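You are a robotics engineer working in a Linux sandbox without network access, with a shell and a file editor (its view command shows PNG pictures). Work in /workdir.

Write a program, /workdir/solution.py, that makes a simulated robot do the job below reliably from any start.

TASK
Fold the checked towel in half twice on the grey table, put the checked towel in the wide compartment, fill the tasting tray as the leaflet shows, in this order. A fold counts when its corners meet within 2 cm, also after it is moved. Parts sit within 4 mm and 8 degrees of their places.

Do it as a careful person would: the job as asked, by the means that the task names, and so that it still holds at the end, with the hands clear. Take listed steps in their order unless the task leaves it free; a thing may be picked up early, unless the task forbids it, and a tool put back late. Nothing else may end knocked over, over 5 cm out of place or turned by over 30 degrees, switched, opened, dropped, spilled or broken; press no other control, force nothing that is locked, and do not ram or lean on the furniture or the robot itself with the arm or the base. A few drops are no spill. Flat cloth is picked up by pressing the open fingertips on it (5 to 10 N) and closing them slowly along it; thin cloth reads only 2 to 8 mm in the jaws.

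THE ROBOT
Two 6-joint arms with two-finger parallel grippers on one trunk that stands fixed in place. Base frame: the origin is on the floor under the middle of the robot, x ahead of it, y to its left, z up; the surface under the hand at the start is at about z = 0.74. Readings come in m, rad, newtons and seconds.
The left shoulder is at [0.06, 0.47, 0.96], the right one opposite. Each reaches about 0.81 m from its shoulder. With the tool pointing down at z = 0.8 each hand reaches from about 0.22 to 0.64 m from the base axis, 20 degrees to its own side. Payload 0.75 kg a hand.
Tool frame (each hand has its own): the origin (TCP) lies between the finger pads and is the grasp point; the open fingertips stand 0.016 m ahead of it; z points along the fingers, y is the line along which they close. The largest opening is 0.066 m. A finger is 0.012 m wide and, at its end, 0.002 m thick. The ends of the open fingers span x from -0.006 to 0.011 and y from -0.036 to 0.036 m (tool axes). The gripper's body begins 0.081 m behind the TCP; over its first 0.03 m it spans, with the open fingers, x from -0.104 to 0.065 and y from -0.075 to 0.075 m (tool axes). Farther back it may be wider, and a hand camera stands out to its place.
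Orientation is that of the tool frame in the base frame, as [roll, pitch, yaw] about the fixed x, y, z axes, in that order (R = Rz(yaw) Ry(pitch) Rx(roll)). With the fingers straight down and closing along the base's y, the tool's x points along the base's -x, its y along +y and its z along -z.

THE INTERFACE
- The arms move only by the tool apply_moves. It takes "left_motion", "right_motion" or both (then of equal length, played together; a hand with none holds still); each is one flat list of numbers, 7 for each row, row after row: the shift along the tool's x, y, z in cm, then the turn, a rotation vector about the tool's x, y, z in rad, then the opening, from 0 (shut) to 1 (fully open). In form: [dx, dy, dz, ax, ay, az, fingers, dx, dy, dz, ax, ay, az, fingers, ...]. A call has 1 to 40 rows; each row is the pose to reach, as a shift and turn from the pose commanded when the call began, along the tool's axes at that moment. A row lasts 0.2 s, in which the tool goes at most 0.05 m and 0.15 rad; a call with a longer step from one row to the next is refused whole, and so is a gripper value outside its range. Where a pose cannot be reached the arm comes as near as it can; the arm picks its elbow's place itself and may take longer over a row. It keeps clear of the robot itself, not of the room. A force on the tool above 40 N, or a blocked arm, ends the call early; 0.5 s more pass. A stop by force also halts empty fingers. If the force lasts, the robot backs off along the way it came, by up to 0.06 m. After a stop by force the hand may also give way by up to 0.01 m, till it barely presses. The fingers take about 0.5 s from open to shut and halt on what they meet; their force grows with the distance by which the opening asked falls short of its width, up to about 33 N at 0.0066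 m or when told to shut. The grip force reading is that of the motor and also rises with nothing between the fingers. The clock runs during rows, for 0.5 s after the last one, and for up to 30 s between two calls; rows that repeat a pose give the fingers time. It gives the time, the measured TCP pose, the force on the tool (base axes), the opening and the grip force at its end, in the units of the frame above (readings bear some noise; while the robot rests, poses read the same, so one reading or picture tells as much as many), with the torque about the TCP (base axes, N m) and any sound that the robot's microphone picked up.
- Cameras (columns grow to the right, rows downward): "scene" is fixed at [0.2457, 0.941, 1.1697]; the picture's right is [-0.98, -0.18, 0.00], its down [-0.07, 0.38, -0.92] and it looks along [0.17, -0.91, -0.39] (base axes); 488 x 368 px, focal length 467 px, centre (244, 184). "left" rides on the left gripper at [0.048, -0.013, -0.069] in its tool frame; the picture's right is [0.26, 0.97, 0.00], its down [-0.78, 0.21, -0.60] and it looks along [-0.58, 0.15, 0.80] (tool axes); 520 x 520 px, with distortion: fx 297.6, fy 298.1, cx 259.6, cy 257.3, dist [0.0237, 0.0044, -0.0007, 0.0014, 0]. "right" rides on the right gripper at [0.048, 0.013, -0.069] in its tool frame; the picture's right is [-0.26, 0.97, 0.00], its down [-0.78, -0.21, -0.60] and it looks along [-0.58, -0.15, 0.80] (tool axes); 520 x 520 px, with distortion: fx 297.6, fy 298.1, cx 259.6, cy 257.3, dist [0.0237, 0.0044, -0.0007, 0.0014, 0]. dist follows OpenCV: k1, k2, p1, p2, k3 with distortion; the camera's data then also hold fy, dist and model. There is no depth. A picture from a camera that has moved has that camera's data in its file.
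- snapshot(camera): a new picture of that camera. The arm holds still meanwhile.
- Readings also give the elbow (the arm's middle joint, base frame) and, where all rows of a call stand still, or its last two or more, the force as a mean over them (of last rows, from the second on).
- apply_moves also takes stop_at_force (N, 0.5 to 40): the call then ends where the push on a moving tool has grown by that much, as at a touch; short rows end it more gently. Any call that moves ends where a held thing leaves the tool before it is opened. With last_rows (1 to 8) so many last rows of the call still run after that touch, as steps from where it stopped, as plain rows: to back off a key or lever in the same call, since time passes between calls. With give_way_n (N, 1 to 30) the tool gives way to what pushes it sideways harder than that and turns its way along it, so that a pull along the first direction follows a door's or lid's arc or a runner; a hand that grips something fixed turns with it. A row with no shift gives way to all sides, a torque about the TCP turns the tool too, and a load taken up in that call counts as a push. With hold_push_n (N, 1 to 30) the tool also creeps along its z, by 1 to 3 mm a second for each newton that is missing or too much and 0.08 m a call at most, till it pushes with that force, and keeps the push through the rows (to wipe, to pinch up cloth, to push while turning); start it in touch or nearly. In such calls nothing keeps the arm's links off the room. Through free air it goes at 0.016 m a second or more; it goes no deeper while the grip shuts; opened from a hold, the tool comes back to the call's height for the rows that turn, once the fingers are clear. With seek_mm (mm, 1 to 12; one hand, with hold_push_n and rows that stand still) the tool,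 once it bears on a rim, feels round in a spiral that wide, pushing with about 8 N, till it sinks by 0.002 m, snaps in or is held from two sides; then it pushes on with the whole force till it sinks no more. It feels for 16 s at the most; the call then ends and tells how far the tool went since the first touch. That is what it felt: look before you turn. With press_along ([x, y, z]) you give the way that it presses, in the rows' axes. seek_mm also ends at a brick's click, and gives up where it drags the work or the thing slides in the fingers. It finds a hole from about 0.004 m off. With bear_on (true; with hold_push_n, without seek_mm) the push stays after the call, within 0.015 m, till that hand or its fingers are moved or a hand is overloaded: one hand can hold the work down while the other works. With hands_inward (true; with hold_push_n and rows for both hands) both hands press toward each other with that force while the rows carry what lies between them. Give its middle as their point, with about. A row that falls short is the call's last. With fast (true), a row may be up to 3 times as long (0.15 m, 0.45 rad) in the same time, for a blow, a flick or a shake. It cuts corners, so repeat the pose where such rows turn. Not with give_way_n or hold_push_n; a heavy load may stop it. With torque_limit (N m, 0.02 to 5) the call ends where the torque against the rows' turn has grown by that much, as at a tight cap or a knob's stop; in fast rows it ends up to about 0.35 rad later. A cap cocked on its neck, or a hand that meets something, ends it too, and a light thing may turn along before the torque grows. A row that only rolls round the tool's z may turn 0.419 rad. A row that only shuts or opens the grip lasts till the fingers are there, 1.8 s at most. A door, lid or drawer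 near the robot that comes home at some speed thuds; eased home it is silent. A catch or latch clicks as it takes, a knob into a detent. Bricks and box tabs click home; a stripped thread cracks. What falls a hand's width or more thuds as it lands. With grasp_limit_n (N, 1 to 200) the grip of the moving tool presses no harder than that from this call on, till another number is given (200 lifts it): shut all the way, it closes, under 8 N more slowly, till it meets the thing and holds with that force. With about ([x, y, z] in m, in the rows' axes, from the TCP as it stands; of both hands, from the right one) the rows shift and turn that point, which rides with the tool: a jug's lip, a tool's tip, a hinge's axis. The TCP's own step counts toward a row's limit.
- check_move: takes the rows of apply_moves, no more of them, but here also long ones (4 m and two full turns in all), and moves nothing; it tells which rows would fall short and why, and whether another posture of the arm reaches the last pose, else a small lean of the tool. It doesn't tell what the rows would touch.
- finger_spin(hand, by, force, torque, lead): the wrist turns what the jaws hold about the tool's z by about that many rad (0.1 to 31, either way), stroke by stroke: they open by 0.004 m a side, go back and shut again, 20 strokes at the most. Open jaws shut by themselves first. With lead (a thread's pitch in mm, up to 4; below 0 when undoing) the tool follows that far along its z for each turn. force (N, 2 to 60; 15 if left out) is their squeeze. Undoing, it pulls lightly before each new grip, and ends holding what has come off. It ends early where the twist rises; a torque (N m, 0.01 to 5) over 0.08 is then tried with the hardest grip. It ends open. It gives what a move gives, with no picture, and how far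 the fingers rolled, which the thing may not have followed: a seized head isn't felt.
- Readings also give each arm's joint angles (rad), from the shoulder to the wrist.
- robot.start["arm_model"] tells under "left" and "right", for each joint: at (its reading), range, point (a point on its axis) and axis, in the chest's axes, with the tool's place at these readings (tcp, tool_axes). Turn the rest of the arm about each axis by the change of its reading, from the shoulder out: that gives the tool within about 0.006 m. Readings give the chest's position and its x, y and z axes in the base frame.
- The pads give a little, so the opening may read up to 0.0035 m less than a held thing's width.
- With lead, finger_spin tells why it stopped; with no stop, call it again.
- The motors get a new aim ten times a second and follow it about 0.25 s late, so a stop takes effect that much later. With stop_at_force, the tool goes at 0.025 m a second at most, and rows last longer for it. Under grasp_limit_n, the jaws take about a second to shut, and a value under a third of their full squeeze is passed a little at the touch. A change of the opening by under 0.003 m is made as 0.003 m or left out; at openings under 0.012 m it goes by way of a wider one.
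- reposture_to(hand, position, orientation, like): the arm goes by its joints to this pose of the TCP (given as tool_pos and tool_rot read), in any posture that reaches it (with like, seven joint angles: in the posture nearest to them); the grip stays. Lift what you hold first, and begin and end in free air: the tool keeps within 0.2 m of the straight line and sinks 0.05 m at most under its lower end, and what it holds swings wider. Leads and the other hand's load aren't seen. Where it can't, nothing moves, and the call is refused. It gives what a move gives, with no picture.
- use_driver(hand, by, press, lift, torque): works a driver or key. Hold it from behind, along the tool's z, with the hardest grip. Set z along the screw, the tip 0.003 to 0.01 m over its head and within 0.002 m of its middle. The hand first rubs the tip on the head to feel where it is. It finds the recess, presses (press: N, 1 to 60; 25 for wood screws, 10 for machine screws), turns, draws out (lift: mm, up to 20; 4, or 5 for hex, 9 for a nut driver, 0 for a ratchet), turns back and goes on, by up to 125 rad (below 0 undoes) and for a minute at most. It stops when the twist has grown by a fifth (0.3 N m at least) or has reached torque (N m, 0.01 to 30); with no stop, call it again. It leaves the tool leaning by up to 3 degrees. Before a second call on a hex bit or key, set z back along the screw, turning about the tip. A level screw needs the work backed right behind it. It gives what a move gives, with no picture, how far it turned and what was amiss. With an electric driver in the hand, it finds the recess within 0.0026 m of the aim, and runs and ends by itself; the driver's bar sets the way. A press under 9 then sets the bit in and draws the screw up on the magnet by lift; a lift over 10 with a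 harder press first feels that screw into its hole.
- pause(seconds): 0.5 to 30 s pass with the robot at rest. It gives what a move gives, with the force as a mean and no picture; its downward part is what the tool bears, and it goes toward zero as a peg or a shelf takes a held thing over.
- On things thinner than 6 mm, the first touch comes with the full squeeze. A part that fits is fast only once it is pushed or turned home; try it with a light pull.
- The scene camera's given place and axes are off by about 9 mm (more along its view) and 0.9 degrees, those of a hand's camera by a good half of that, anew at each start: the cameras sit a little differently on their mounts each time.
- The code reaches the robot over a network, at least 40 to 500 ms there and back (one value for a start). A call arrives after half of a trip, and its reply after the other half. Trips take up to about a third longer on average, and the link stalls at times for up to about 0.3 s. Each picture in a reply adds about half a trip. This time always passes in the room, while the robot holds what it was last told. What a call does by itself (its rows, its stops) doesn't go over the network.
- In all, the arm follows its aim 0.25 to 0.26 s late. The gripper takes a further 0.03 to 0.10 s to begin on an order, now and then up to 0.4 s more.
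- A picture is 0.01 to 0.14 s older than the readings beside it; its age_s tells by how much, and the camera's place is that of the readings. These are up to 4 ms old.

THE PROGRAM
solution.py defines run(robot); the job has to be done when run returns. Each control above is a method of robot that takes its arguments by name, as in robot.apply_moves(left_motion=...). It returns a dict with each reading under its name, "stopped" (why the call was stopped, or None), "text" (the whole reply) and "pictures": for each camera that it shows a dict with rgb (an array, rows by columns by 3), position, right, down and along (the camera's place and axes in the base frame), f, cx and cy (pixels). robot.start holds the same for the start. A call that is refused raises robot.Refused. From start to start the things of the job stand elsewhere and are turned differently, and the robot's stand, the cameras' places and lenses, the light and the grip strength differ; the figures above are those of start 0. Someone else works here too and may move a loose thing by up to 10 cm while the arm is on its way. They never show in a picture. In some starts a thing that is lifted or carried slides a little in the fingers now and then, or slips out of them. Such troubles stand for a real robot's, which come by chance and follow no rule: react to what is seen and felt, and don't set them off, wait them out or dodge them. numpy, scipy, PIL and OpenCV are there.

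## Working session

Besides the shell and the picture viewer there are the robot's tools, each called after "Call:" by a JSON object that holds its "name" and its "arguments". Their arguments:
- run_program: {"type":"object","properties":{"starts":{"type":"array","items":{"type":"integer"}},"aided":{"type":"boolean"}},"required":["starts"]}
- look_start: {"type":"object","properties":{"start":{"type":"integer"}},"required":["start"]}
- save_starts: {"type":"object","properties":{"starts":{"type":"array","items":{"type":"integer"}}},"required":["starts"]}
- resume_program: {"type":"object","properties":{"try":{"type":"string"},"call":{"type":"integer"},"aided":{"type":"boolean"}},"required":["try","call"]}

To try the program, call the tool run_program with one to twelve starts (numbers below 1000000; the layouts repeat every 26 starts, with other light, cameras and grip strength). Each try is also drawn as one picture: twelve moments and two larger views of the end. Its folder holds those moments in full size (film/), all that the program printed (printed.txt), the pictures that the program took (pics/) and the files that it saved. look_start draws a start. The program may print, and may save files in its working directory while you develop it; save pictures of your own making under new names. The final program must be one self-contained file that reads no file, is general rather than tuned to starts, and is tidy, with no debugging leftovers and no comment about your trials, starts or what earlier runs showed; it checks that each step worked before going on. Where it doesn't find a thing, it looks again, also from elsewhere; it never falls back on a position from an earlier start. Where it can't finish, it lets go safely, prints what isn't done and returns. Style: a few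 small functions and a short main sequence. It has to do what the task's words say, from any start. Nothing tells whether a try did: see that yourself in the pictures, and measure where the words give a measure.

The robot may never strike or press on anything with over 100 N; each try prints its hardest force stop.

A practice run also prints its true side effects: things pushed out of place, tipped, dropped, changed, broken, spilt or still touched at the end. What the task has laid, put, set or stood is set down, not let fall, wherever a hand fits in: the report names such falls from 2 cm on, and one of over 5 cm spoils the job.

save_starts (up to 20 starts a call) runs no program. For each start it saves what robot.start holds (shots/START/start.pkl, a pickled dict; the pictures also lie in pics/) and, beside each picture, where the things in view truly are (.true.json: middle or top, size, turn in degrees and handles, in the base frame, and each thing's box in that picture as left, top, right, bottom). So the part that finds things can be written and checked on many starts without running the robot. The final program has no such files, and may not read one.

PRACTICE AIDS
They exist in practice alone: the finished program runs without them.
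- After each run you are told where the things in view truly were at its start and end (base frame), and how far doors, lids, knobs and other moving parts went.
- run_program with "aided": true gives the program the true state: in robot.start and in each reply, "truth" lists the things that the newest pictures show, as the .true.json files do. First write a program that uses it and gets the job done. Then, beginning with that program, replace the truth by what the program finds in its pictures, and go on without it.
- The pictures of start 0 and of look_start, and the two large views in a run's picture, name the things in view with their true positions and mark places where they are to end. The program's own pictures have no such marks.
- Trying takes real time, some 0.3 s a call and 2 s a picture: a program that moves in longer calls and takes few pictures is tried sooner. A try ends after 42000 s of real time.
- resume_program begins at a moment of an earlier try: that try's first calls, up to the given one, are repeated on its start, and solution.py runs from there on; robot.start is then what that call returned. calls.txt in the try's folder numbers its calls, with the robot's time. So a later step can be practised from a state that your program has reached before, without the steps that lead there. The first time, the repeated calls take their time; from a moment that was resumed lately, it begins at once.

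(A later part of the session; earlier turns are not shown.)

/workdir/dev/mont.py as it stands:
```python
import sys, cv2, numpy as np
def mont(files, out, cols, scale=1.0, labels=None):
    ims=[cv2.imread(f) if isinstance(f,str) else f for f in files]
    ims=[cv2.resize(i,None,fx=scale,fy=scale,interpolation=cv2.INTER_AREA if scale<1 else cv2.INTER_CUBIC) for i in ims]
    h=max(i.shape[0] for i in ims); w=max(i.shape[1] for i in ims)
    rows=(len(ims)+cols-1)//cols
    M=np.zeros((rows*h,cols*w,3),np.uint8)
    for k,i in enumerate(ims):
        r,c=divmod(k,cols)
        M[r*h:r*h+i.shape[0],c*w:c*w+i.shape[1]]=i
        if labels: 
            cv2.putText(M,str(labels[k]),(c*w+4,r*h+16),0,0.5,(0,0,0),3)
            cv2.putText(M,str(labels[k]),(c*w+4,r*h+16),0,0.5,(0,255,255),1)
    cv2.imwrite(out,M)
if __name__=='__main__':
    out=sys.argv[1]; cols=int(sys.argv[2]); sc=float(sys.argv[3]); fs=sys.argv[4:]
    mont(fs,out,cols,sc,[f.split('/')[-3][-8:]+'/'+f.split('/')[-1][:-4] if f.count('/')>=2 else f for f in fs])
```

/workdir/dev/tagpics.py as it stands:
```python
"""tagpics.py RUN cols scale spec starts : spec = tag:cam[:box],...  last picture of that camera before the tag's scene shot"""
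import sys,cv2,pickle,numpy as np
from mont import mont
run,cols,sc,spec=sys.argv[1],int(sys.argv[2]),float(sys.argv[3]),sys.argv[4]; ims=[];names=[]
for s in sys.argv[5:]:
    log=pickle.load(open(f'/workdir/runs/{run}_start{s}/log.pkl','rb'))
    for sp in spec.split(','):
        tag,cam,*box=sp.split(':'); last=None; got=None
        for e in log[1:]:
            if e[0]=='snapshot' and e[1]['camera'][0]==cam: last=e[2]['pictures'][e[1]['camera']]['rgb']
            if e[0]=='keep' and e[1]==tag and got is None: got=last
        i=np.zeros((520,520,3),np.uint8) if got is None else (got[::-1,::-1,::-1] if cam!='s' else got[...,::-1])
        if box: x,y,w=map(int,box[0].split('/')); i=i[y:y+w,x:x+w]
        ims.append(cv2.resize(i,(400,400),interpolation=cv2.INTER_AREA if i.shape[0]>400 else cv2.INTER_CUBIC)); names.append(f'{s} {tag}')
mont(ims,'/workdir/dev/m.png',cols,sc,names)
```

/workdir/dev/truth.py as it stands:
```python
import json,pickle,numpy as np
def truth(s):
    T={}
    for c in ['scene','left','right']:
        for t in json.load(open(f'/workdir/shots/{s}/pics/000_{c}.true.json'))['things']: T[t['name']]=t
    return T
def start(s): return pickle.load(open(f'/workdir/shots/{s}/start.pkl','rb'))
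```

```bash
cd /workdir/dev; sed -n '/^def transfer/,/^def run/p' parts/exp14.py; head -12 parts/exp14.py; python3 rep2.py 017 0 1 2 4 7 8 10 11 12 16 3 9 | cut -c1-200 | grep -v '^$' | sed -e 's/see [a-z]* ([^)]*) [-0-9]* [-0-9.]*;//g' ; python3 - <<'E'
from truth import *
import numpy as np
for s in range(26):
    T=truth(s)
    c=lambda t:t.get('centre') or t.get('top') or [9,9]
    lf=[t for n,t in T.items() if 'leaflet' in n]
    near=min((c(t)[1]-0.03,n,round(c(t)[0],2)) for n,t in T.items() if c(t)[1]>.1 and 'towel' not in n)
    print(s,np.round(c(T['tasting tray'])[:2],3),np.round(np.mean(T['checked towel']['own_corners'],0)[:2],3),lf and np.round(c(lf[0])[:2],2),round(near[0],2),near[1:])
print(truth(0)['checked towel'])
E
```

```text
def transfer(robot, arms, gauge, tray, K, way, kind, overlap, high, opening):
    L, R = arms; home = tray-.041j
    if kind in 'SO': K, way = twist(robot, R, gauge, K, way, tray.real + (tray.imag+.148+.125)*1j, 90 if kind == 'S' else -90)
    spot, out = {'S': (-.147-.095j, -1), 'O': (-.09j, 1), 'P': (-.09j, 1), 'H': (-.065, 1j)}[kind]
    edge, out = K + way*spot, way*out; heading = (deg(out*1j)+45) % 180 - 45
    tilt = least_tilt(R, edge - out*(overlap-opening*.033)+.005j, heading); note('tilt', tilt)
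    plan = edge_path(edge, out, tilt, heading, overlap, high, opening, 22 if kind == 'S' else 15)
    move({R: R.nearest(shifted(plan[0][0], .06*UP))}); R.look()
    goals = pinch(robot, {R: plan}, 7); mid = flat(place(goals[R], TIP)); shot(robot, 'pinched')
    if kind in 'SO':
        yaw = deg(-1j/out); end = home - (.072j if kind == 'S' else .05j)
        carry(goals, mid, [(mid, .065, 0), (end+.05j, .065, yaw)], step=.015); L.look(); shot(robot, 'over')
        carry(goals, mid, [(end, .03, yaw), (end, .022, yaw)], step=.015)
    elif kind == 'H':
        yaw = deg(-1/out); h = home+.007j
        carry(goals, mid, [(mid-.02j, .06, 0), (mid-.12j, .225, 0), (h+.11, .225, yaw)], step=.025, give=-1j); L.look(); shot(robot, 'over')
        carry(goals, mid, [(h+.115, .185, yaw), (h+.07, .155, yaw), (h-.005, .10, yaw), (h-.06, .045, yaw), (h-.072, .024, yaw)])
    else:
        yaw = deg(-1j/out)
        carry(goals, mid, [(mid-.02, .06, 0), (mid-.06, .175, 0), (home+.10j, .175, yaw)], step=.025, give=-1j); L.look(); shot(robot, 'over')
        carry(goals, mid, [(home+.085j, .14, yaw), (home+.04j, .105, yaw), (home-.03j, .05, yaw), (home-.05j, .024, yaw)])
    shot(robot, 'laid'); letgo([R], .45); move({R: pose(aim(-15, 0), xyz(home-.08, .93))}, {R: 1}); R.look(); shot(robot, 'end')
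def run(robot):
#  flip (overlap, high, opening, inset, lean, wipe), transfer (kind, overlap, high, opening)
VARS = {0:((.050,.004,.95,.055,15,0),('H',.050,.008,.95)), 1:((.056,.004,1,.055,15,0),('O',.052,.008,1)),
        2:((.050,.003,.95,.070,15,0),('S',.030,.006,.8)), 4:((.056,.003,1,.070,0,0),('H',.056,.006,1)),
        7:((.050,.004,.95,.070,0,1),('P',.052,.007,1)), 8:((.056,.004,1,.070,15,1),('S',.036,.005,.85)),
        10:((.050,.003,.95,.055,0,0),('O',.056,.006,1)), 11:((.056,.003,1,.055,15,0),('H',.052,.007,1)),
        12:((.053,.002,1,.062,15,0),('O',.050,.007,.95)), 16:((.053,.005,1,.062,0,0),('H',.056,.008,1)),
        3:((.053,.004,1,.062,15,1),('S',.030,.007,.8)), 9:((.053,.004,1,.062,0,0),('P',.056,.006,1))}
deg = lambda w: float(np.degrees(np.angle(w)))
def seen(robot, tag, r, k, gauge):
    e = r[0] - gauge - flat(corners(robot))[k]; note('  see', tag, np.round(1000*e), round(deg(r[1])), round(float(r[2]), 2)); return r
def least_tilt(R, spot, heading, z=.755):
    return next(t for t in range(0, 42, 3) if t > 38 or R.reaches(pose(aim(t, heading), xyz(spot, z), TIP)))
0 ((0.05,0.004,0.95,0.055,15,0),('H',0.05,0.008,0.95)) 17:36:46; w0.0021,0.0021; fold1 R 11,7 L 3,6; w0.0055; top c2 423,-17; apex 0.0242; see L (13+24j) 1 0.04; see R (-1+58j) 1 0.1; see LR (13+24j) 
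   fold2 [32] c0 -11,3 c1 -6,25 c3 -3,-6 @424,-17 dz22;  tilt 0; w0.0064; 
   over [246] c0 25,0 c1 6,12 c3 44,52 @498,-357 dz240; 
   laid [206] c0 10,-7 c1 -7,5 c3 195,29 @335,-352 dz42; 
   end [226] c0 -27,-10 c1 -29,-1 c3 195,29 @335,-353 dz8;
1 ((0.056,0.004,1,0.055,15,0),('O',0.052,0.008,1)) 17:36:42; w0.002,0.002; fold1 R 12,6 L 6,7; STOP; w0.0067; top c2 437,-20; apex 0.0268; see L (-31+72j) 7 0.11; see R (10+47j) -9 0.25; see LR (-25+5
   fold2 [34] c0 -14,-4 c1 -7,23 c3 -7,-5 @439,-15 dz22;   tilt 0; w0.0034; 
   over [238] c0 -82,-201 c1 -100,-216 c3 -12,3 @507,-145 dz8; 
   laid [236] c0 -78,-196 c1 -96,-215 c3 -14,6 @497,-181 dz8; 
   end [236] c0 -78,-197 c1 -96,-216 c3 -14,5 @497,-180 dz7;
2 ((0.05,0.003,0.95,0.07,15,0),('S',0.03,0.006,0.8)) 17:36:47; w0.0019,0.0021; fold1 R 12,7 L 0,10; w0.0043; top c2 453,-36; apex 0.0203; see L (8+34j) 1 0.06; see R (11+42j) -9 0.24; see LR (6+36j) -
   fold2 [52] c0 -9,7 c1 1,45 c3 -2,-7 @453,-37 dz24; 
4 ((0.056,0.003,1,0.07,0,0),('H',0.056,0.006,1)) 17:36:45; w0.002,0.002; fold1 R 12,7 L 3,11; w0.0029; top c2 425,-29; apex 0.0287; see L (16+33j) -3 0.08; see R (2+69j) 7 0.1; see LR (16+35j) -3 0.14
   fold2 [44] c0 -17,-32 c1 -12,-42 c3 -5,-8 @426,-29 dz8;  tilt 0; w0.0031; 
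   over [179] c0 28,-136 c1 59,-132 c3 -1,-7 @454,-241 dz112; 
   laid [159] c0 -13,-158 c1 -38,-142 c3 -1,-7 @454,-241 dz7; 
   end [157] c0 -12,-157 c1 -36,-141 c3 -1,-7 @454,-241 dz6;
7 ((0.05,0.004,0.95,0.07,0,1),('P',0.052,0.007,1)) 17:36:46; w0.0021,0.0021; fold1 R 14,8 L 3,7; w0.006; top c2 427,-25; apex 0.032; see L (-9+93j) 6 0.23; see R (3+79j) 1 0.21; see LR (-1+76j) 3 0.29
   fold2 [37] c0 -15,26 c1 0,31 c3 -3,-6 @427,-25 dz3;  tilt 0; w0.0021; 
   over [288] c0 53,-230 c1 -3,25 c3 -3,-7 @415,-102 dz130; 
   laid [282] c0 39,-272 c1 2,8 c3 -4,-6 @437,-178 dz12; 
   end [282] c0 39,-273 c1 3,7 c3 -4,-7 @437,-177 dz12;
8 ((0.056,0.004,1,0.07,15,1),('S',0.036,0.005,0.85)) 17:36:04; w0.0022,0.0019; fold1 R 11,8 L 4,3; w0.0062; top c2 427,-24; apex 0.0317; see L (-23+74j) 6 0.13; see R (-13+77j) 7 0.04; see LR (-23+74j
   fold2 [37] c0 -16,27 c1 -10,33 c3 -4,-4 @427,-23 dz6;   tilt 0; w0.0092; 
   over [44] c0 -32,-22 c1 -34,-17 c3 4,2 @324,-300 dz9; 
   laid [44] c0 -32,-23 c1 -34,-17 c3 4,3 @324,-334 dz2; 
   end [45] c0 -33,-23 c1 -35,-17 c3 4,3 @324,-334 dz2;
10 ((0.05,0.003,0.95,0.055,0,0),('O',0.056,0.006,1)) 17:36:04; w0.0021,0.0087; fold1 R -11,1 L 0,-1; w0.0034; top c2 449,-33; apex 0.0299; see L (19+42j) 0 0.4; see R (9+86j) 3 0.25; see LR (19+42j) 0
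   fold2 [85] c0 5,-33 c1 10,48 c3 1,0 @448,-31 dz27;   tilt 0; w0.0061; 
   over [98] c0 7,17 c1 4,37 c3 21,95 @465,-365 dz14; 
   laid [82] c0 6,19 c1 7,37 c3 27,77 @464,-391 dz3; 
   end [80] c0 5,18 c1 6,36 c3 26,76 @465,-390 dz3;
11 ((0.056,0.003,1,0.055,15,0),('H',0.052,0.007,1)) 17:36:04; w0.0019,0.0019; fold1 R 10,8 L 4,6; w0.0064; top c2 427,-29; apex 0.0262; see L (-24+44j) 5 0.1; see R (-22+51j) 4 0.11; see LR (-24+50j) 
   fold2 [45] c0 -11,-6 c1 -7,33 c3 -5,-5 @428,-29 dz24;  tilt 0; w0.0115; 
   over [254] c0 30,-6 c1 13,-11 c3 43,35 @498,-352 dz248; 
   laid [194] c0 24,-6 c1 6,-12 c3 193,11 @328,-348 dz52; 
   end [232] c0 -4,-7 c1 -36,-8 c3 195,11 @327,-348 dz19;
12 ((0.053,0.002,1,0.062,15,0),('O',0.05,0.007,0.95)) 17:36:04; w0.0023,0.0023; fold1 R 10,7 L 6,7; w0.0039; top c2 434,-30; apex 0.0229; see L (37+6j) -11 0.05; see R (-3+49j) -4 0.36; see LR (3+44j)
   fold2 [24] c0 -15,-5 c1 -3,-13 c3 -6,-6 @435,-31 dz22; 
16 ((0.053,0.005,1,0.062,0,0),('H',0.056,0.008,1)) 17:36:45; w0.0021,0.0087; fold1 R -11,0 L 1,0; w0.0057; top c2 434,0; apex 0.0108; see L (-11+10j) 2 0.17; see R (-16+26j) 4 0.11; see LR (-14+14j) 4
   fold2 [11] c0 3,-5 c1 -2,3 c3 -1,0 @434,6 dz8;  tilt 0; w0.0036; 
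   over [267] c0 39,-137 c1 42,-199 c3 2,-1 @453,-189 dz203; 
   laid [238] c0 -136,-133 c1 -104,-213 c3 2,0 @453,-191 dz20; 
   end [240] c0 -143,-135 c1 -104,-215 c3 2,0 @453,-191 dz12;
3 ((0.053,0.004,1,0.062,15,1),('S',0.03,0.007,0.8)) 17:36:04; w0.0022,0.0022; fold1 R 11,6 L 6,8; w0.005; top c2 476,-18; apex 0.0348; see L (8+28j) 3 0.17; see R (-6+62j) 2 0.37; see LR (-20+67j) 8 0
   fold2 [16] c0 -8,-7 c1 3,1 c3 -7,-7 @471,-20 dz12; 
9 ((0.053,0.004,1,0.062,0,0),('P',0.056,0.006,1)) 17:36:04; w0.002,0.0088; fold1 R -2,1 L 9,1; STOP; w0.0065; top c2 459,-22; apex 0.0154; see L (-1+53j) -4 0.04; see R (-6+52j) -3 0.25; see LR (-10+5
   fold2 [60] c0 -7,-35 c1 -9,25 c3 -10,2 @458,-22 dz29; 
0 [ 0.41  -0.355] [0.383 0.014] [] 0.21 ('honey pot', 0.7)
1 [ 0.41  -0.355] [0.477 0.015] [] 0.24 ('honey dipper', 0.64)
2 [ 0.41  -0.355] [0.417 0.026] [] 0.2 ('honey dipper', 0.67)
3 [ 0.46  -0.355] [0.485 0.013] [] 0.23 ('pale honey jar', 0.76)
4 [ 0.41  -0.355] [0.458 0.018] [] 0.11 ('dipper stand', 0.67)
5 [ 0.46  -0.405] [ 0.511 -0.028] [] 0.17 ('honey dipper', 0.72)
6 [ 0.51  -0.355] [0.553 0.008] [] 0.23 ('honey dipper', 0.72)
7 [ 0.41  -0.355] [0.382 0.015] [ 0.75 -0.07] 0.25 ('honey dipper', 0.58)
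8 [ 0.41  -0.355] [0.377 0.023] [] 0.23 ('honey dipper', 0.67)
9 [ 0.46  -0.355] [0.489 0.021] [] 0.21 ('dipper stand', 0.74)
10 [ 0.41  -0.355] [0.448 0.016] [] 0.19 ('honey dipper', 0.71)
11 [ 0.41  -0.355] [0.424 0.013] [ 0.73 -0.16] 0.24 ('honey pot', 0.71)
12 [ 0.41  -0.355] [0.426 0.012] [] 0.14 ('dipper stand', 0.66)Traceback (most recent call last):
  File "<stdin>", line 8, in <module>
KeyError: 'tasting tray'
```

```bash
cd /workdir/dev; python3 tagpics.py 019 4 0.9 "down:l:150/200/260,fold2:l:150/220/260,fold2:s:150/130/180,fold2:r:0/180/300" 0 1 9 7
```

```text
(no output)
```

View /workdir/dev/m.png

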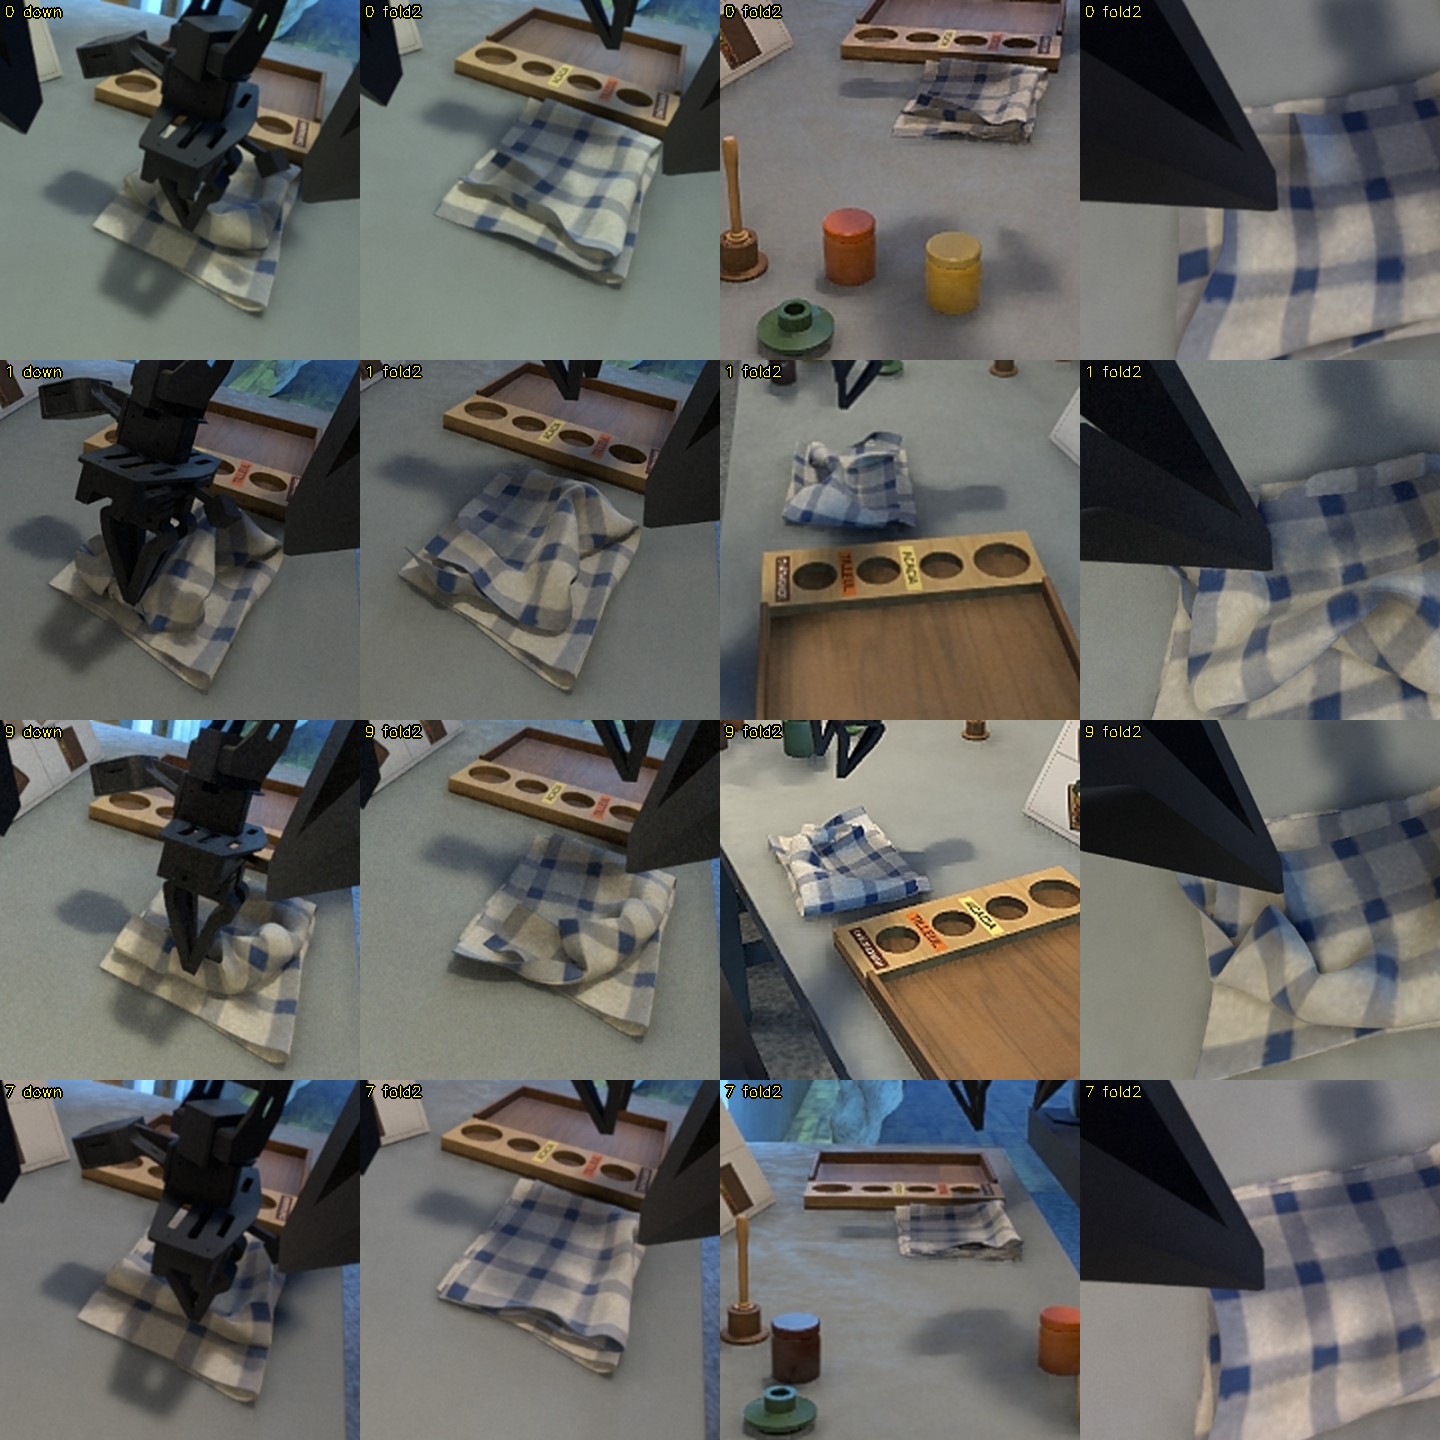

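```bash
cd /workdir/dev; cat parts/exp5.py | cut -c1-220; ls ../runs | grep '^008'; for s in 0 2 4; do cut -c1-220 ../runs/008_start$s/out.txt; done
```

```text
def xyz(c, z): return np.array([c.real, c.imag, z])
def tw(robot, tag):
    t = robot.thing('checked towel'); c = np.array(t['own_corners'])
    note(tag, robot.last['time'], 'top', t['top_z'], 'open', t['lies_open'], (c*1000).astype(int).tolist(), 'gaps', [int(1000*norm(c[i]-c[j])) for i, j in ((0,1),(2,3),(0,3),(1,2),(0,2),(1,3))])
def shot(robot, tag): robot.snapshot(camera='scene'); tw(robot, tag)
def pinch(robot, goals, opening, force, plain):
    move({a: shifted(g, .010*UP) for a, g in goals.items()}, {a: opening for a in goals}, within=.002)
    move(goals, step=.004, free=False)
    stand({a: [opening]*6 for a in goals}, hold_push_n=force)
    note(' press', [a.tip for a in goals], [a.force for a in goals])
    for k in range(3):
        n = max(3, int(14*max(a.width for a in goals)/JAWS))
        r = stand({a: np.r_[np.linspace(a.width/JAWS, 0, n+1)[1:], 0, 0, 0] for a in goals}, **({} if plain else dict(hold_push_n=force)))
        note(' close', r['stopped'], [a.width for a in goals], [a.tip for a in goals], [a.force for a in goals])
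        if not r['stopped']: break
        stand({a: [a.width/JAWS]*6 for a in goals}, hold_push_n=force)
def carry(goals, mid, ways, step=.012):
    """ways: (xy complex of the middle, height, yaw)"""
    for xy, z, yaw in ways:
        frame = pose(turn(np.radians(yaw)*UP), xyz(xy, TABLE+z), xyz(mid, TABLE))
        r = move({a: frame@g for a, g in goals.items()}, step=step)
        if r['stopped']: note('  stopped', r['stopped'])
def letgo(arms, opening=.35):
    stand({a: np.linspace(0, opening, 4)[1:] for a in arms})
    move({a: shifted(a.goal, .05*UP) for a in arms}, step=.015)
def run(robot):
    sid = start_id(robot); robot = Logged(robot)
    arms = L, R = Arm(robot, 'left'), Arm(robot, 'right')
    mode, opening, force, trans = {0:('A',1,7,1), 1:('A',.7,7,2), 2:('A',1,10,1), 3:('B',1,7,1), 4:('B',.7,7,2), 5:('B',.8,10,1), 6:('B',.8,7,2), 7:('B',.7,10,1)}[sid]
    plain = sid % 2
    note(sid, mode, opening, force, trans, 'plain', plain)
    try:
        sheet = survey_towel(arms); keep('calib', {a.name: (a.offsets, a.remount) for a in arms})
        tray = robot.thing('tasting tray')['centre']; x0 = max(tray[0]-.19+.015, .29)
        spots = {a: sheet(.15+.2j+a.side*.172j) for a in arms}; mid = (spots[L]+spots[R])/2
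        yaw = np.degrees(np.angle((spots[L]-spots[R])/1j))
        goals = {a: pose(aim(0, yaw-90*a.side), xyz(spots[a], TABLE+.001), TIP) for a in arms}
        move({a: a.nearest(shifted(g, .14*UP)) for a, g in goals.items()})
        pinch(robot, goals, .8, 7, plain)
        y = mid.imag*1j
        carry(goals, mid, [(mid, .05, 0), (x0+.175+y, .165, -yaw), (x0+.155+y, .135, -yaw), (x0+.09+y, .07, -yaw), (x0+.012+y, .010, -yaw)])
        letgo(arms); move({a: shifted(a.goal, np.array([.03,0,.12])) for a in arms}); L.look(); R.look(); shot(robot, 'fold1')
        c = flat(np.array(robot.thing('checked towel')['own_corners']))
        mid = x0+.075+y; note('mid', mid, 'true far edge', c.mean())
        if mode == 'A':
            goals = {R: pose(aim(0, 0), xyz(mid, TABLE+.003), TIP)}
            move({L: pose(aim(0,-30), np.array([.3,.35,1.0])), R: shifted(goals[R], .1*UP)})
        else:
            goals = {L: pose(aim(0, 0), xyz(mid+.045, TABLE+.003), TIP), R: pose(aim(38, 0), xyz(mid-.045, TABLE+.003), TIP)}
            move({L: L.nearest(shifted(goals[L], np.array([0,.12,.12]))), R: shifted(goals[R], np.array([0,-.12,.12]))})
            move({a: shifted(g, .04*UP) for a, g in goals.items()})
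        pinch(robot, goals, opening, force, plain)
        carry(goals, mid, [(mid, .05, 0)]); shot(robot, 'lift')
        carry(goals, mid, [(mid-.035, .225, 0)]); shot(robot, 'hang'); note('  forces', [a.force for a in goals], [a.width for a in goals])
        x1 = x0-.0
        carry(goals, mid, [(mid-.02, .225, 45), (mid, .225, 90), (x1+.20+.05j, .21, 90)] if 0 else [(mid-.02, .225, 45), (x1+.0+.02j, .22, 90)], step=.02); shot(robot, 'turned')
        carry(goals, mid, [(x1+.015+.02j, .185, 90), (x1+.10+.02j, .095, 90), (x1+.205+.02j, .012, 90)]); shot(robot, 'laid')
        letgo(list(goals)); move({a: a.nearest(shifted(a.goal, np.array([-.08,a.side*.08,.12]))) for a in goals}); R.look(); shot(robot, 'fold2')
        move({L: pose(aim(0,-30), np.array([.3,.35,1.0]))})
        mid = x1+(.18 if trans == 1 else .105)+.02j
        goals = {R: pose(aim(25, 90), xyz(mid, TABLE+.006), TIP)}
        move({R: shifted(goals[R], .05*UP)})
        pinch(robot, goals, 1.0, force, plain)
        home = tray[0]+1j*(tray[1]-.041)
        if trans == 1:
            carry(goals, mid, [(mid-.08, .15, 0), (mid-.12, .23, 0)]); shot(robot, 'hang')
            carry(goals, mid, [(home-.11, .23, 0)], step=.025)
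            carry(goals, mid, [(home-.10, .185, 0), (home-.01, .095, 0), (home+.085, .024, 0)])
        else:
            carry(goals, mid, [(mid, .13, 0)]); shot(robot, 'hang')
            carry(goals, mid, [(home, .13, 0)], step=.025)
            carry(goals, mid, [(home, .02, 0)])
        letgo([R], .5); move({R: shifted(R.goal, np.array([-.03,-.05,.13]))}); R.look(); shot(robot, 'end')
    except Failed as e:
        import traceback; note(traceback.format_exc()[-700:])
    finally:
        dump()
008_start0
008_start1
008_start2
008_start3
008_start4
008_start5
008_start6
008_start7
0 A 1 7 1 plain 0
 press [array([0.3851, 0.1896, 0.7443]), array([ 0.3792, -0.1556,  0.7433])] [array([-0.4,  1.2, 10.8]), array([-5.1, -6.7, 11.1])]
 close None [0.0025, 0.0028] [array([0.3859, 0.1891, 0.7442]), array([ 0.3821, -0.1514,  0.7433])] [array([-1.1,  1.8,  8.7]), array([-3.8, -3.3,  9.2])]
fold1 60.0 top 0.756 open 0.53 [[435, -191, 741], [445, -184, 741], [438, 219, 742], [434, 212, 741]] gaps [12, 8, 403, 403, 410, 396]
mid (0.365+0.01564748708330331j) true far edge (0.438+0.013999999999999999j)
 press [array([0.3667, 0.02  , 0.745 ])] [array([ -7.2, -11.4,  10.1])]
 close None [0.0028] [array([0.3707, 0.0224, 0.7448])] [array([-2.2, -2.5,  9.2])]
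lift 81.8 top 0.817 open 0.44 [[430, -160, 741], [443, -143, 741], [417, 186, 741], [401, 192, 741]] gaps [21, 17, 353, 330, 346, 337]
hang 85.8 top 1.005 open 0.1 [[341, 14, 768], [357, 8, 784], [380, 46, 804], [324, 33, 781]] gaps [23, 61, 28, 48, 61, 41]
  forces [array([ -8.2, -14.4,  -4.3])] [0.0025]
^^^^^^^^^^^^^^^^^^^^^^^^^^^^^^^^^^^^^^^^^^^^^^^^^^^^^^^^^^^^^^^^^^^^^^^^^^^^^^^^^^^^^^^^^^^^^^^^^^^^^^^^^^^^^^^^^^^^^^^^^^^^^^^^^^^^^
  File "solution.py", line 663, in carry
    r = move({a: frame@g for a, g in goals.items()}, step=step)
  File "solution.py", line 247, in move
    reply = play({arm: between(arm.goal, goal, count) + [goal] for arm, goal in goals.items()}, openings, **options)
  File "solution.py", line 226, in play
    plans[arm] = path, arm.commands(path), np.clip(grips, 0, 1)
                       ~~~~~~~~~~~~^^^^^^
  File "solution.py", line 198, in commands
    raise Failed(f"the {self.name} arm cannot reach a pose")
<run_path>.Failed: the right arm cannot reach a pose

2 A 1 10 1 plain 0
 press [array([0.4234, 0.2027, 0.7414]), array([ 0.4173, -0.139 ,  0.7421])] [array([-2.3,  1.5,  8.9]), array([-6. , -5.4, 10.2])]
 close stopped in row 10 (right hand): the held thing left the tool; the commanded pose is now the measured one [0.0054, 0.005] [array([0.424 , 0.2007, 0.7413]), array([ 0.4197, -0.1349,  0.7421])] [array([-2.1,  2.5,  3
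 close None [0.0019, 0.0021] [array([0.4274, 0.1988, 0.7412]), array([ 0.4231, -0.1323,  0.742 ])] [array([-3.8,  3.6,  9.7]), array([-4.2, -3. , 10. ])]
fold1 61.1 top 0.756 open 0.53 [[427, -178, 741], [439, -172, 743], [434, 230, 743], [428, 223, 741]] gaps [13, 9, 401, 402, 408, 395]
mid (0.365+0.0313318118657145j) true far edge (0.432+0.02575000000000001j)
 press [array([0.3656, 0.0322, 0.7419])] [array([ -6.9, -11.8,  13.2])]
 close None [0.005] [array([0.3679, 0.0348, 0.7416])] [array([ 3.1,  5.4, 11.9])]
lift 81.7 top 0.805 open 0.43 [[426, -146, 741], [438, -135, 743], [420, 197, 743], [413, 195, 741]] gaps [16, 7, 341, 332, 343, 330]
hot(robot, 'hang'); note('  forces', [a.force for a in goals], [a.width for a in goals])
    ~~~~~^^^^^^^^^^^^^^^^^^^^^^^^^^^^^^^^^^^
  File "solution.py", line 663, in carry
    r = move({a: frame@g for a, g in goals.items()}, step=step)
  File "solution.py", line 247, in move
    reply = play({arm: between(arm.goal, goal, count) + [goal] for arm, goal in goals.items()}, openings, **options)
  File "solution.py", line 226, in play
    plans[arm] = path, arm.commands(path), np.clip(grips, 0, 1)
                       ~~~~~~~~~~~~^^^^^^
  File "solution.py", line 198, in commands
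    raise Failed(f"the {self.name} arm cannot reach a pose")
<run_path>.Failed: the right arm cannot reach a pose

4 B 0.7 7 2 plain 0
 press [array([0.4791, 0.1899, 0.744 ]), array([ 0.4565, -0.154 ,  0.7441])] [array([-3.9,  3.1, 10. ]), array([-2.2, -1.8, 10.5])]
 close None [0.002, 0.002] [array([0.4818, 0.1872, 0.7438]), array([ 0.4585, -0.1524,  0.7442])] [array([-2.6,  1.6,  9.6]), array([4.7, 3.1, 9.1])]
fold1 65.8 top 0.756 open 0.54 [[423, -190, 741], [436, -184, 743], [428, 218, 743], [423, 209, 741]] gaps [14, 10, 399, 402, 408, 393]
mid (0.365+0.017359348937864838j) true far edge (0.4275+0.013249999999999998j)
 press [array([0.4132, 0.0123, 0.7443]), array([0.322 , 0.0217, 0.7489])] [array([ 4.9, -5.4, 13.6]), array([-2.3, -7.7, 10.6])]
 close None [0.0057, 0.0022] [array([0.414 , 0.013 , 0.7438]), array([0.3272, 0.0248, 0.7488])] [array([-4.1,  5.8,  9.2]), array([-1.2, -1.8, 11.1])]
lift 94.0 top 0.79 open 0.48 [[408, -185, 741], [446, -147, 741], [433, 193, 743], [426, 189, 741]] gaps [53, 8, 374, 340, 378, 336]
hang 98.2 top 0.981 open 0.13 [[288, -17, 741], [417, 21, 787], [387, 34, 779], [245, 44, 741]] gaps [142, 147, 74, 33, 117, 179]
  forces [array([-3.1,  5.1, -4.1]), array([ 1. , -0.1, -5.2])] [0.002, 0.0022]
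turned 103.0 top 0.98 open 0.14 [[303, -35, 741], [312, 117, 788], [277, 82, 778], [253, -53, 741]] gaps [159, 142, 53, 50, 125, 185]
laid 111.5 top 0.79 open 0.32 [[330, -25, 754], [329, 117, 741], [312, 91, 741], [293, -108, 741]] gaps [142, 199, 91, 31, 118, 227]
fold2 126.9 top 0.789 open 0.35 [[327, -26, 753], [327, 118, 741], [310, 91, 741], [289, -108, 741]] gaps [144, 200, 91, 31, 118, 229]
 press [array([0.398 , 0.0236, 0.7478])] [array([-4.7, -6. ,  9.2])]
 close None [0.002] [array([0.3986, 0.0291, 0.7476])] [array([-3.1, -3.1, 10.9])]
hang 149.5 top 0.867 open 0.27 [[325, -12, 741], [352, 125, 741], [369, 93, 798], [309, -12, 741]] gaps [139, 133, 16, 67, 127, 143]
end 162.0 top 0.792 open 0.33 [[338, -114, 741], [302, -146, 741], [350, -342, 752], [370, -346, 756]] gaps [48, 20, 234, 202, 228, 211]
```

```bash
cd /workdir/dev; cat parts/exp11.py | cut -c1-200; for s in 0 1 2 4 7 8 10 11 12 16 3 9; do head -1 ../runs/014_start$s/out.txt; grep -E '^(hang|fold2)|pinch' ../runs/014_start$s/out.txt | tail -n +2 | sed -e 's/.*-> /   w/' -e 's/top .* gaps//' | cut -c1-150; done
```

```text
#      pre (inset, shut, lift), main (inset, opening, force), regrasp (overlap, roll, opening)
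G1, G2, G3 = (.04,8,.9), (.05,8,1), (.032,12,.8)
VARS = {0:(None,(.075,.8,20),G1), 1:(None,(.075,1,20),G2), 2:(None,(.06,.8,14),G3),
        4:(None,(.045,.8,12),G1), 7:(None,(.045,.9,18),G2), 3:(None,(.03,.8,10),G3),
        8:((.02,0,.05),(.072,.85,8),G1), 10:((.02,0,.08),(.072,1,8),G2), 9:((.03,0,.05),(.072,.85,12),G3),
        11:((.02,.3,0),(.072,.85,8),G1), 12:((.02,0,0),(.072,.85,12),G2), 16:((.02,.15,0),(.065,.85,8),G3)}
def upright(R, spot, heading):
    return next(t for t in range(0, 40, 3) if R.reaches(pose(aim(t, heading), xyz(spot+.005, TABLE+.06), TIP)))
def lay(R, goals, mid, end, yaw, floor, touch, lean=0):
    carry(goals, mid, [(end+touch+.025, .225, yaw, lean)], step=.02)
    carry(goals, mid, [(end+touch-.003, floor+.168, yaw, lean), (end+touch*.53, floor+.07, yaw, lean), (end, floor+.013, yaw, lean)])
def fold2(robot, arms, gauge, tray, pre, main):
    L, R = arms
    c = flat(corners(robot)) + gauge
    out = (c[2]+c[3]-c[0]-c[1])/1j; out /= abs(out); yaw = np.degrees(np.angle(out))
    at_ = lambda inset: c.mean() + (inset-.147)*out + .003j
    watch = L.nearest(gaze(xyz(at_(.08), .80), .33, 30, -60)); watch = shifted(watch, np.array([0, .05, 0]))
    if pre:
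        spot = at_(pre[0]); plans = {R: top_path(spot, upright(R, spot, yaw), yaw, .85, .003)}
        move({R: shifted(plans[R][0][0], .06*UP), L: watch}, {L: 1, R: 1})
        goals = pinch(robot, plans, 9, pre[1])
        if pre[2]: carry(goals, spot, [(spot, pre[2], 0)]); L.look(); carry(goals, spot, [(spot, .012, 0)])
        rub({R: np.linspace(R.opening, .5, 4)[1:]}) if pre[2] else None
        move({R: shifted(R.goal, .045*UP)}, step=.015); L.look(); shot(robot, 'ruck')
    mid = at_(main[0]); plans = {R: top_path(mid, upright(R, mid, yaw), yaw, main[1], .003)}
    move({R: shifted(plans[R][0][0], .055*UP), L: watch}, {L: 1, R: main[1]})
    goals = pinch(robot, plans, main[2])
    carry(goals, mid, [(mid, .06, 0)], give=-1j); L.look()
    carry(goals, mid, [(mid-.05j, .225, 0)], give=-1j, step=.016); L.look(); shot(robot, 'hang')
    end = max(tray.real-.14, .29) + (tray.imag+.148+.10+(main[0]-.075))*1j
    lay(R, goals, mid, end, 90-yaw, 0, .235); shot(robot, 'laid')
    letgo([R], .5); move({R: pose(aim(-10, 90), xyz(end+.08-.08j, .90))}, {R: 1}); R.look(); L.look(); shot(robot, 'fold2')
    return end
def transfer(robot, arms, gauge, tray, end, overlap, roll, opening):
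    L, R = arms
    home = tray-.041j; y = (np.array(robot.thing('checked towel')['centre'])[1]+gauge.imag)
    plans = {R: edge_path(flat(corners(robot)).mean().real+gauge.real-.193+1j*y, -1, 0, 90, overlap, roll, opening)}
    move({R: shifted(plans[R][0][0], .05*UP)}); R.look()
    goals = pinch(robot, plans, 6); mid = flat(place(goals[R], TIP))
    carry(goals, mid, [(mid+.02, .05, 0), (mid+.05, .15, 0, 12), (mid+.06, .245, 0, 12)], step=.015); L.look(); shot(robot, 'hang')
    carry(goals, mid, [(home+.10, .245, 0, 12)], step=.02)
    lay(R, goals, mid, home-.09, 0, .008, .205, 12); shot(robot, 'laid')
    letgo([R], .5); move({R: pose(aim(-10, 90), xyz(home-.08j, .92))}, {R: 1}); R.look(); shot(robot, 'end')
def run(robot):
    sid = start_id(robot); robot = Logged(robot)
    arms = L, R = Arm(robot, 'left'), Arm(robot, 'right')
    v = VARS[sid]; note(sid, v)
    try:
        gauge, x0, y, tray = fold1(robot, arms, 'B')
        move({a: a.nearest(pose(aim(-10, -45*a.side), xyz(x0+.03+y+a.side*.17j, .90))) for a in arms}, {L: 1, R: 1}); L.look(); R.look()
        if max(abs(np.diff(flat(corners(robot))))[[0, 2]]) > .04: return
        end = fold2(robot, arms, gauge, tray, *v[:2])
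        c = flat(corners(robot))
        if abs(c-c.mean()).max() < .04: transfer(robot, arms, gauge, tray, end, *v[2])
    except Failed as e:
        import traceback; note(traceback.format_exc()[-700:])
    finally:
        dump()
0 (None, (0.075, 0.8, 20), (0.04, 8, 0.9))
   w[(0.0032, [5, 7, 1], 17)]
hang 75.6  [22, 12, 32, 39, 38, 31] | [[396, -55, 771], [392, -54, 793], [409, -20, 782], [398, -25, 782]]
fold2 92.1  [16, 13, 23, 31, 34, 18] | [[490, -69, 741], [477, -76, 748], [462, -49, 741], [468, -61, 743]]
   w[(0.003, [1, 7, 6], 11)]
hang 108.0  [43, 8, 21, 52, 20, 55] | [[402, -75, 791], [400, -118, 797], [385, -68, 799], [390, -64, 805]]
1 (None, (0.075, 1, 20), (0.05, 8, 1))
   w[(0.0022, [5, 7, -1], 18)]
hang 95.9  [159, 104, 161, 59, 107, 131] | [[291, -101, 741], [421, -31, 802], [378, -42, 763], [341, 53, 741]]
fold2 111.9  [127, 92, 121, 58, 78, 67] | [[430, -156, 741], [452, -30, 741], [467, -87, 741], [386, -43, 741]]
2 (None, (0.06, 0.8, 14), (0.032, 12, 0.8))
   w[(0.0022, [1, -2, 1], 0), (0.0027, [1, 3, 3], 0)]
   w[(0.0088, [3, 4, 0], 12)]
hang 117.7  [89, 64, 62, 51, 92, 96] | [[282, -70, 741], [360, -79, 784], [358, -29, 774], [305, -12, 741]]
fold2 149.0  [128, 91, 44, 12, 118, 103] | [[515, -176, 741], [459, -60, 744], [459, -72, 741], [472, -163, 741]]
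4 (None, (0.045, 0.8, 12), (0.04, 8, 0.9))
   w[(0.0083, [2, 5, 2], 10)]
hang 77.3  [50, 31, 41, 38, 72, 29] | [[295, -44, 742], [331, -70, 766], [362, -47, 770], [335, -43, 754]]
fold2 103.6  [67, 47, 35, 22, 81, 32] | [[495, -163, 741], [474, -99, 745], [453, -93, 741], [481, -131, 744]]
7 (None, (0.045, 0.9, 18), (0.05, 8, 1))
   w[(0.0096, [6, 8, 0], 17)]
hang 84.6  [59, 34, 44, 45, 78, 36] | [[287, -41, 742], [333, -69, 768], [360, -32, 768], [329, -35, 754]]
fold2 101.3  [89, 74, 41, 29, 116, 48] | [[508, -159, 742], [485, -72, 742], [464, -51, 741], [493, -120, 744]]
8 ((0.02, 0, 0.05), (0.072, 0.85, 8), (0.04, 8, 0.9))
   w[(0.0035, [2, 4, 1], 10)]
   w[(0.0032, [0, 4, 0], 12)]
hang 101.7  [20, 60, 25, 48, 49, 23] | [[360, -54, 780], [353, -53, 799], [394, -28, 804], [338, -42, 785]]
fold2 125.8  [17, 65, 24, 49, 55, 16] | [[477, -91, 741], [461, -96, 745], [437, -53, 741], [465, -112, 741]]
10 ((0.02, 0, 0.08), (0.072, 1, 8), (0.05, 8, 1))
   w[(0.0021, [3, 4, 0], 10)]
   w[(0.0033, [3, 5, 0], 10)]
hang 99.3  [24, 48, 44, 92, 91, 44] | [[391, -48, 799], [397, -58, 821], [370, 26, 849], [381, -17, 829]]
fold2 115.5  [20, 64, 40, 92, 105, 32] | [[455, -47, 741], [437, -37, 743], [356, -82, 741], [418, -63, 741]]
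11 ((0.02, 0.3, 0), (0.072, 0.85, 8), (0.04, 8, 0.9))
   w[(0.0192, [4, 3, 0], 10)]
   w[(0.0032, [4, 6, 0], 9)]
hang 94.7  [33, 12, 16, 28, 21, 30] | [[400, -27, 774], [415, -44, 799], [392, -28, 794], [390, -35, 784]]
fold2 111.5  [24, 19, 30, 32, 37, 39] | [[477, -37, 741], [456, -24, 741], [444, -54, 741], [461, -63, 742]]
   w[(0.0035, [-5, 4, 3], 10)]
hang 129.7  [33, 17, 22, 29, 21, 43] | [[352, -49, 789], [357, -27, 814], [356, -56, 809], [364, -66, 797]]
12 ((0.02, 0, 0), (0.072, 0.85, 12), (0.05, 8, 1))
   w[(0.0076, [4, 4, 1], 11)]
   w[(0.0076, [5, 6, 1], 12)]
hang 94.4  [32, 20, 13, 26, 29, 27] | [[402, -42, 792], [412, -57, 819], [412, -31, 818], [398, -38, 804]]
fold2 110.1  [30, 34, 16, 16, 45, 23] | [[464, -46, 742], [439, -28, 745], [424, -24, 741], [448, -49, 741]]
   w[(0.0071, [-7, 0, 7], 9)]
hang 123.9  [32, 21, 24, 35, 44, 19] | [[368, -59, 791], [370, -45, 820], [337, -35, 811], [355, -46, 807]]
16 ((0.02, 0.15, 0), (0.065, 0.85, 8), (0.032, 12, 0.8))
   w[(0.0045, [6, 3, 3], 0)]
   w[(0.0033, [2, 5, 3], 10)]
hang 101.6  [34, 22, 26, 27, 31, 34] | [[378, -32, 782], [396, -28, 811], [372, -16, 808], [363, -36, 804]]
fold2 123.5  [33, 27, 42, 36, 39, 57] | [[469, -54, 741], [442, -34, 741], [432, -69, 741], [448, -91, 741]]
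   w[(0.0411, [-27, 1, 24], 11)]
hang 136.8  [33, 27, 42, 36, 39, 57] | [[469, -54, 741], [442, -34, 741], [432, -69, 741], [448, -91, 741]]
3 (None, (0.03, 0.8, 10), (0.032, 12, 0.8))
   w[(0.0032, [0, 5, 2], 2)]
hang 91.4  [14, 10, 25, 33, 33, 25] | [[372, -43, 754], [366, -43, 767], [399, -44, 774], [390, -48, 772]]
fold2 109.3  [31, 18, 33, 69, 46, 51] | [[529, -98, 741], [519, -128, 745], [499, -62, 741], [501, -80, 743]]
   w[(0.0047, [-2, 5, 5], 9)]
hang 126.7  [37, 17, 28, 70, 41, 53] | [[426, -87, 779], [423, -122, 792], [403, -54, 791], [409, -70, 794]]
9 ((0.03, 0, 0.05), (0.072, 0.85, 12), (0.032, 12, 0.8))
   w[(0.0078, [2, 2, 1], 10)]
   w[(0.0037, [5, 4, 1], 11)]
hang 123.0  [32, 26, 15, 23, 30, 28] | [[375, -32, 787], [391, -49, 809], [398, -27, 807], [372, -29, 802]]
fold2 142.9  [28, 34, 23, 19, 46, 24] | [[496, -86, 741], [477, -65, 744], [460, -57, 741], [473, -89, 741]]
   w[(0.0031, [-33, 3, 6], 3)]
hang 164.3  [31, 27, 26, 36, 53, 18] | [[384, -103, 774], [390, -84, 798], [359, -64, 800], [374, -83, 788]]
```

```bash
cd /workdir/dev; head -8 parts/exp10.py | cut -c1-220; for s in 0 1 2 4 7 8 10 11 12 16 3 9; do [ -f ../runs/013_start$s/out.txt ] && (head -1 ../runs/013_start$s/out.txt | cut -c1-60; grep -E '^(hang|laid|fold1|lift)' ../runs/013_start$s/out.txt | head -3 | sed -e 's/top .* gaps.*|//' | cut -c1-150); done; grep -n "shot(robot, 'hang\|'laid\|'lift" parts/cloth[0-4].py parts/exp4.py parts/exp6.py| cut -c1-200
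```

```text
#        land, flip (tilt, overlap, open, inset, lean, wipe), transfer (kind, overlap, roll, opening, lean)
F1, F2, F3 = (15,.036,.85,.072,0,0), (20,.036,.85,.072,18,1), (20,.030,.75,.085,0,1)
VARS = {0:('A',F1,('spine',.040,7,.9,0)), 1:('B',F2,('spine',.035,7,.85,30)), 2:('C',F3,('spine',.035,15,.85,20)), 4:('D',F1,('end',.040,7,.9,0)),
        7:('B',F2,('end',.035,7,.85,30)), 8:('D',F3,('end',.035,20,.85,30)), 10:('C',F1,('spine',.030,7,.75,30)), 11:('D',F2,('spine',.045,7,1,30)),
        12:('B',F3,('end',.030,12,.75,30)), 16:('C',F2,('spine',.040,20,.9,30)), 3:('A',F2,('spine',.035,10,.85,0)), 9:('C',F1,('end',.035,10,.85,15))}
def flip(robot, arms, gauge, tray, tilt, overlap, opening, inset, lean, wipe):
    L, R = arms
    c = flat(corners(robot)) + gauge
0 ('A', (15, 0.036, 0.85, 0.072, 0, 0), ('spine', 0.04, 7, 0
fold1 53.4  [[424, -173, 741], [437, -163, 743], [428, 235, 742], [421, 230, 741]]
hang 124.1  [[478, -137, 741], [383, -14, 741], [345, -22, 746], [331, -26, 744]]
laid 135.0  [[406, -416, 749], [449, -429, 749], [504, -482, 749], [510, -470, 749]]
1 ('B', (20, 0.036, 0.85, 0.072, 18, 1), ('spine', 0.035, 7,
fold1 56.4  [[423, -172, 741], [430, -168, 743], [427, 234, 742], [420, 227, 741]]
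hang 132.0  [[464, -85, 741], [417, -7, 741], [375, -36, 763], [403, -8, 741]]
laid 143.6  [[415, -461, 749], [485, -454, 749], [428, -479, 749], [464, -435, 749]]
2 ('C', (20, 0.03, 0.75, 0.085, 0, 1), ('spine', 0.035, 15, 
fold1 51.4  [[433, -171, 741], [440, -165, 743], [432, 232, 741], [403, 225, 741]]
4 ('D', (15, 0.036, 0.85, 0.072, 0, 0), ('end', 0.04, 7, 0.9
fold1 53.5  [[424, -176, 741], [434, -168, 743], [425, 234, 742], [427, 224, 741]]
7 ('B', (20, 0.036, 0.85, 0.072, 18, 1), ('end', 0.035, 7, 0
fold1 60.8  [[426, -173, 741], [434, -166, 743], [431, 235, 742], [428, 228, 741]]
hang 137.4  [[354, -126, 754], [438, 80, 744], [440, 83, 742], [432, 89, 741]]
laid 150.3  [[354, -126, 754], [438, 80, 744], [440, 83, 742], [432, 89, 741]]
8 ('D', (20, 0.03, 0.75, 0.085, 0, 1), ('end', 0.035, 20, 0.
fold1 56.0  [[419, -175, 741], [431, -160, 741], [412, 241, 741], [429, 226, 742]]
hang 124.4  [[292, -149, 743], [335, -53, 755], [441, 33, 742], [447, 30, 741]]
laid 136.7  [[292, -149, 743], [335, -53, 755], [441, 33, 742], [447, 30, 741]]
10 ('C', (15, 0.036, 0.85, 0.072, 0, 0), ('spine', 0.03, 7, 
fold1 49.0  [[416, -173, 741], [430, -167, 744], [428, 235, 742], [420, 228, 741]]
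11 ('D', (20, 0.036, 0.85, 0.072, 18, 1), ('spine', 0.045, 7
fold1 55.8  [[423, -178, 741], [434, -171, 743], [431, 232, 742], [431, 222, 741]]
hang 130.8  [[398, -78, 741], [401, -6, 762], [414, -34, 741], [408, -28, 741]]
laid 142.0  [[420, -471, 749], [476, -494, 751], [452, -469, 749], [454, -450, 749]]
12 ('B', (20, 0.03, 0.75, 0.085, 0, 1), ('end', 0.03, 12, 0.
fold1 55.4  [[417, -174, 741], [426, -167, 743], [424, 235, 742], [420, 228, 741]]
hang 118.6  [[302, -156, 741], [322, -51, 747], [434, 27, 741], [426, 36, 741]]
laid 131.1  [[302, -156, 741], [322, -51, 747], [434, 27, 741], [426, 36, 741]]
16 ('C', (20, 0.036, 0.85, 0.072, 18, 1), ('spine', 0.04, 20
fold1 79.8  [[446, -166, 741], [451, -153, 743], [402, 245, 741], [408, 234, 741]]
3 ('A', (20, 0.036, 0.85, 0.072, 18, 1), ('spine', 0.035, 10
fold1 90.1  [[459, -167, 741], [479, -154, 742], [416, 241, 741], [419, 228, 741]]
hang 186.4  [[395, -3, 798], [393, 5, 788], [368, 5, 797], [329, -53, 794]]
laid 198.4  [[531, -474, 749], [561, -472, 762], [578, -452, 749], [495, -416, 749]]
9 ('C', (15, 0.036, 0.85, 0.072, 0, 0), ('end', 0.035, 10, 0
fold1 65.7  [[452, -172, 741], [464, -154, 743], [445, 246, 741], [463, 229, 741]]
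hang 153.7  [[433, -55, 752], [435, -58, 757], [473, 28, 741], [484, 12, 741]]
laid 165.6  [[433, -55, 752], [435, -58, 757], [473, 28, 741], [484, 12, 741]]
parts/exp4.py:31:            r = move({a: shifted(g, z*UP) for a, g in goals.items()}, step=.015); robot.snapshot(camera='scene'); note('lift', r['stopped'], [a.width for a in arms]); tw(robot, 'lift'
```

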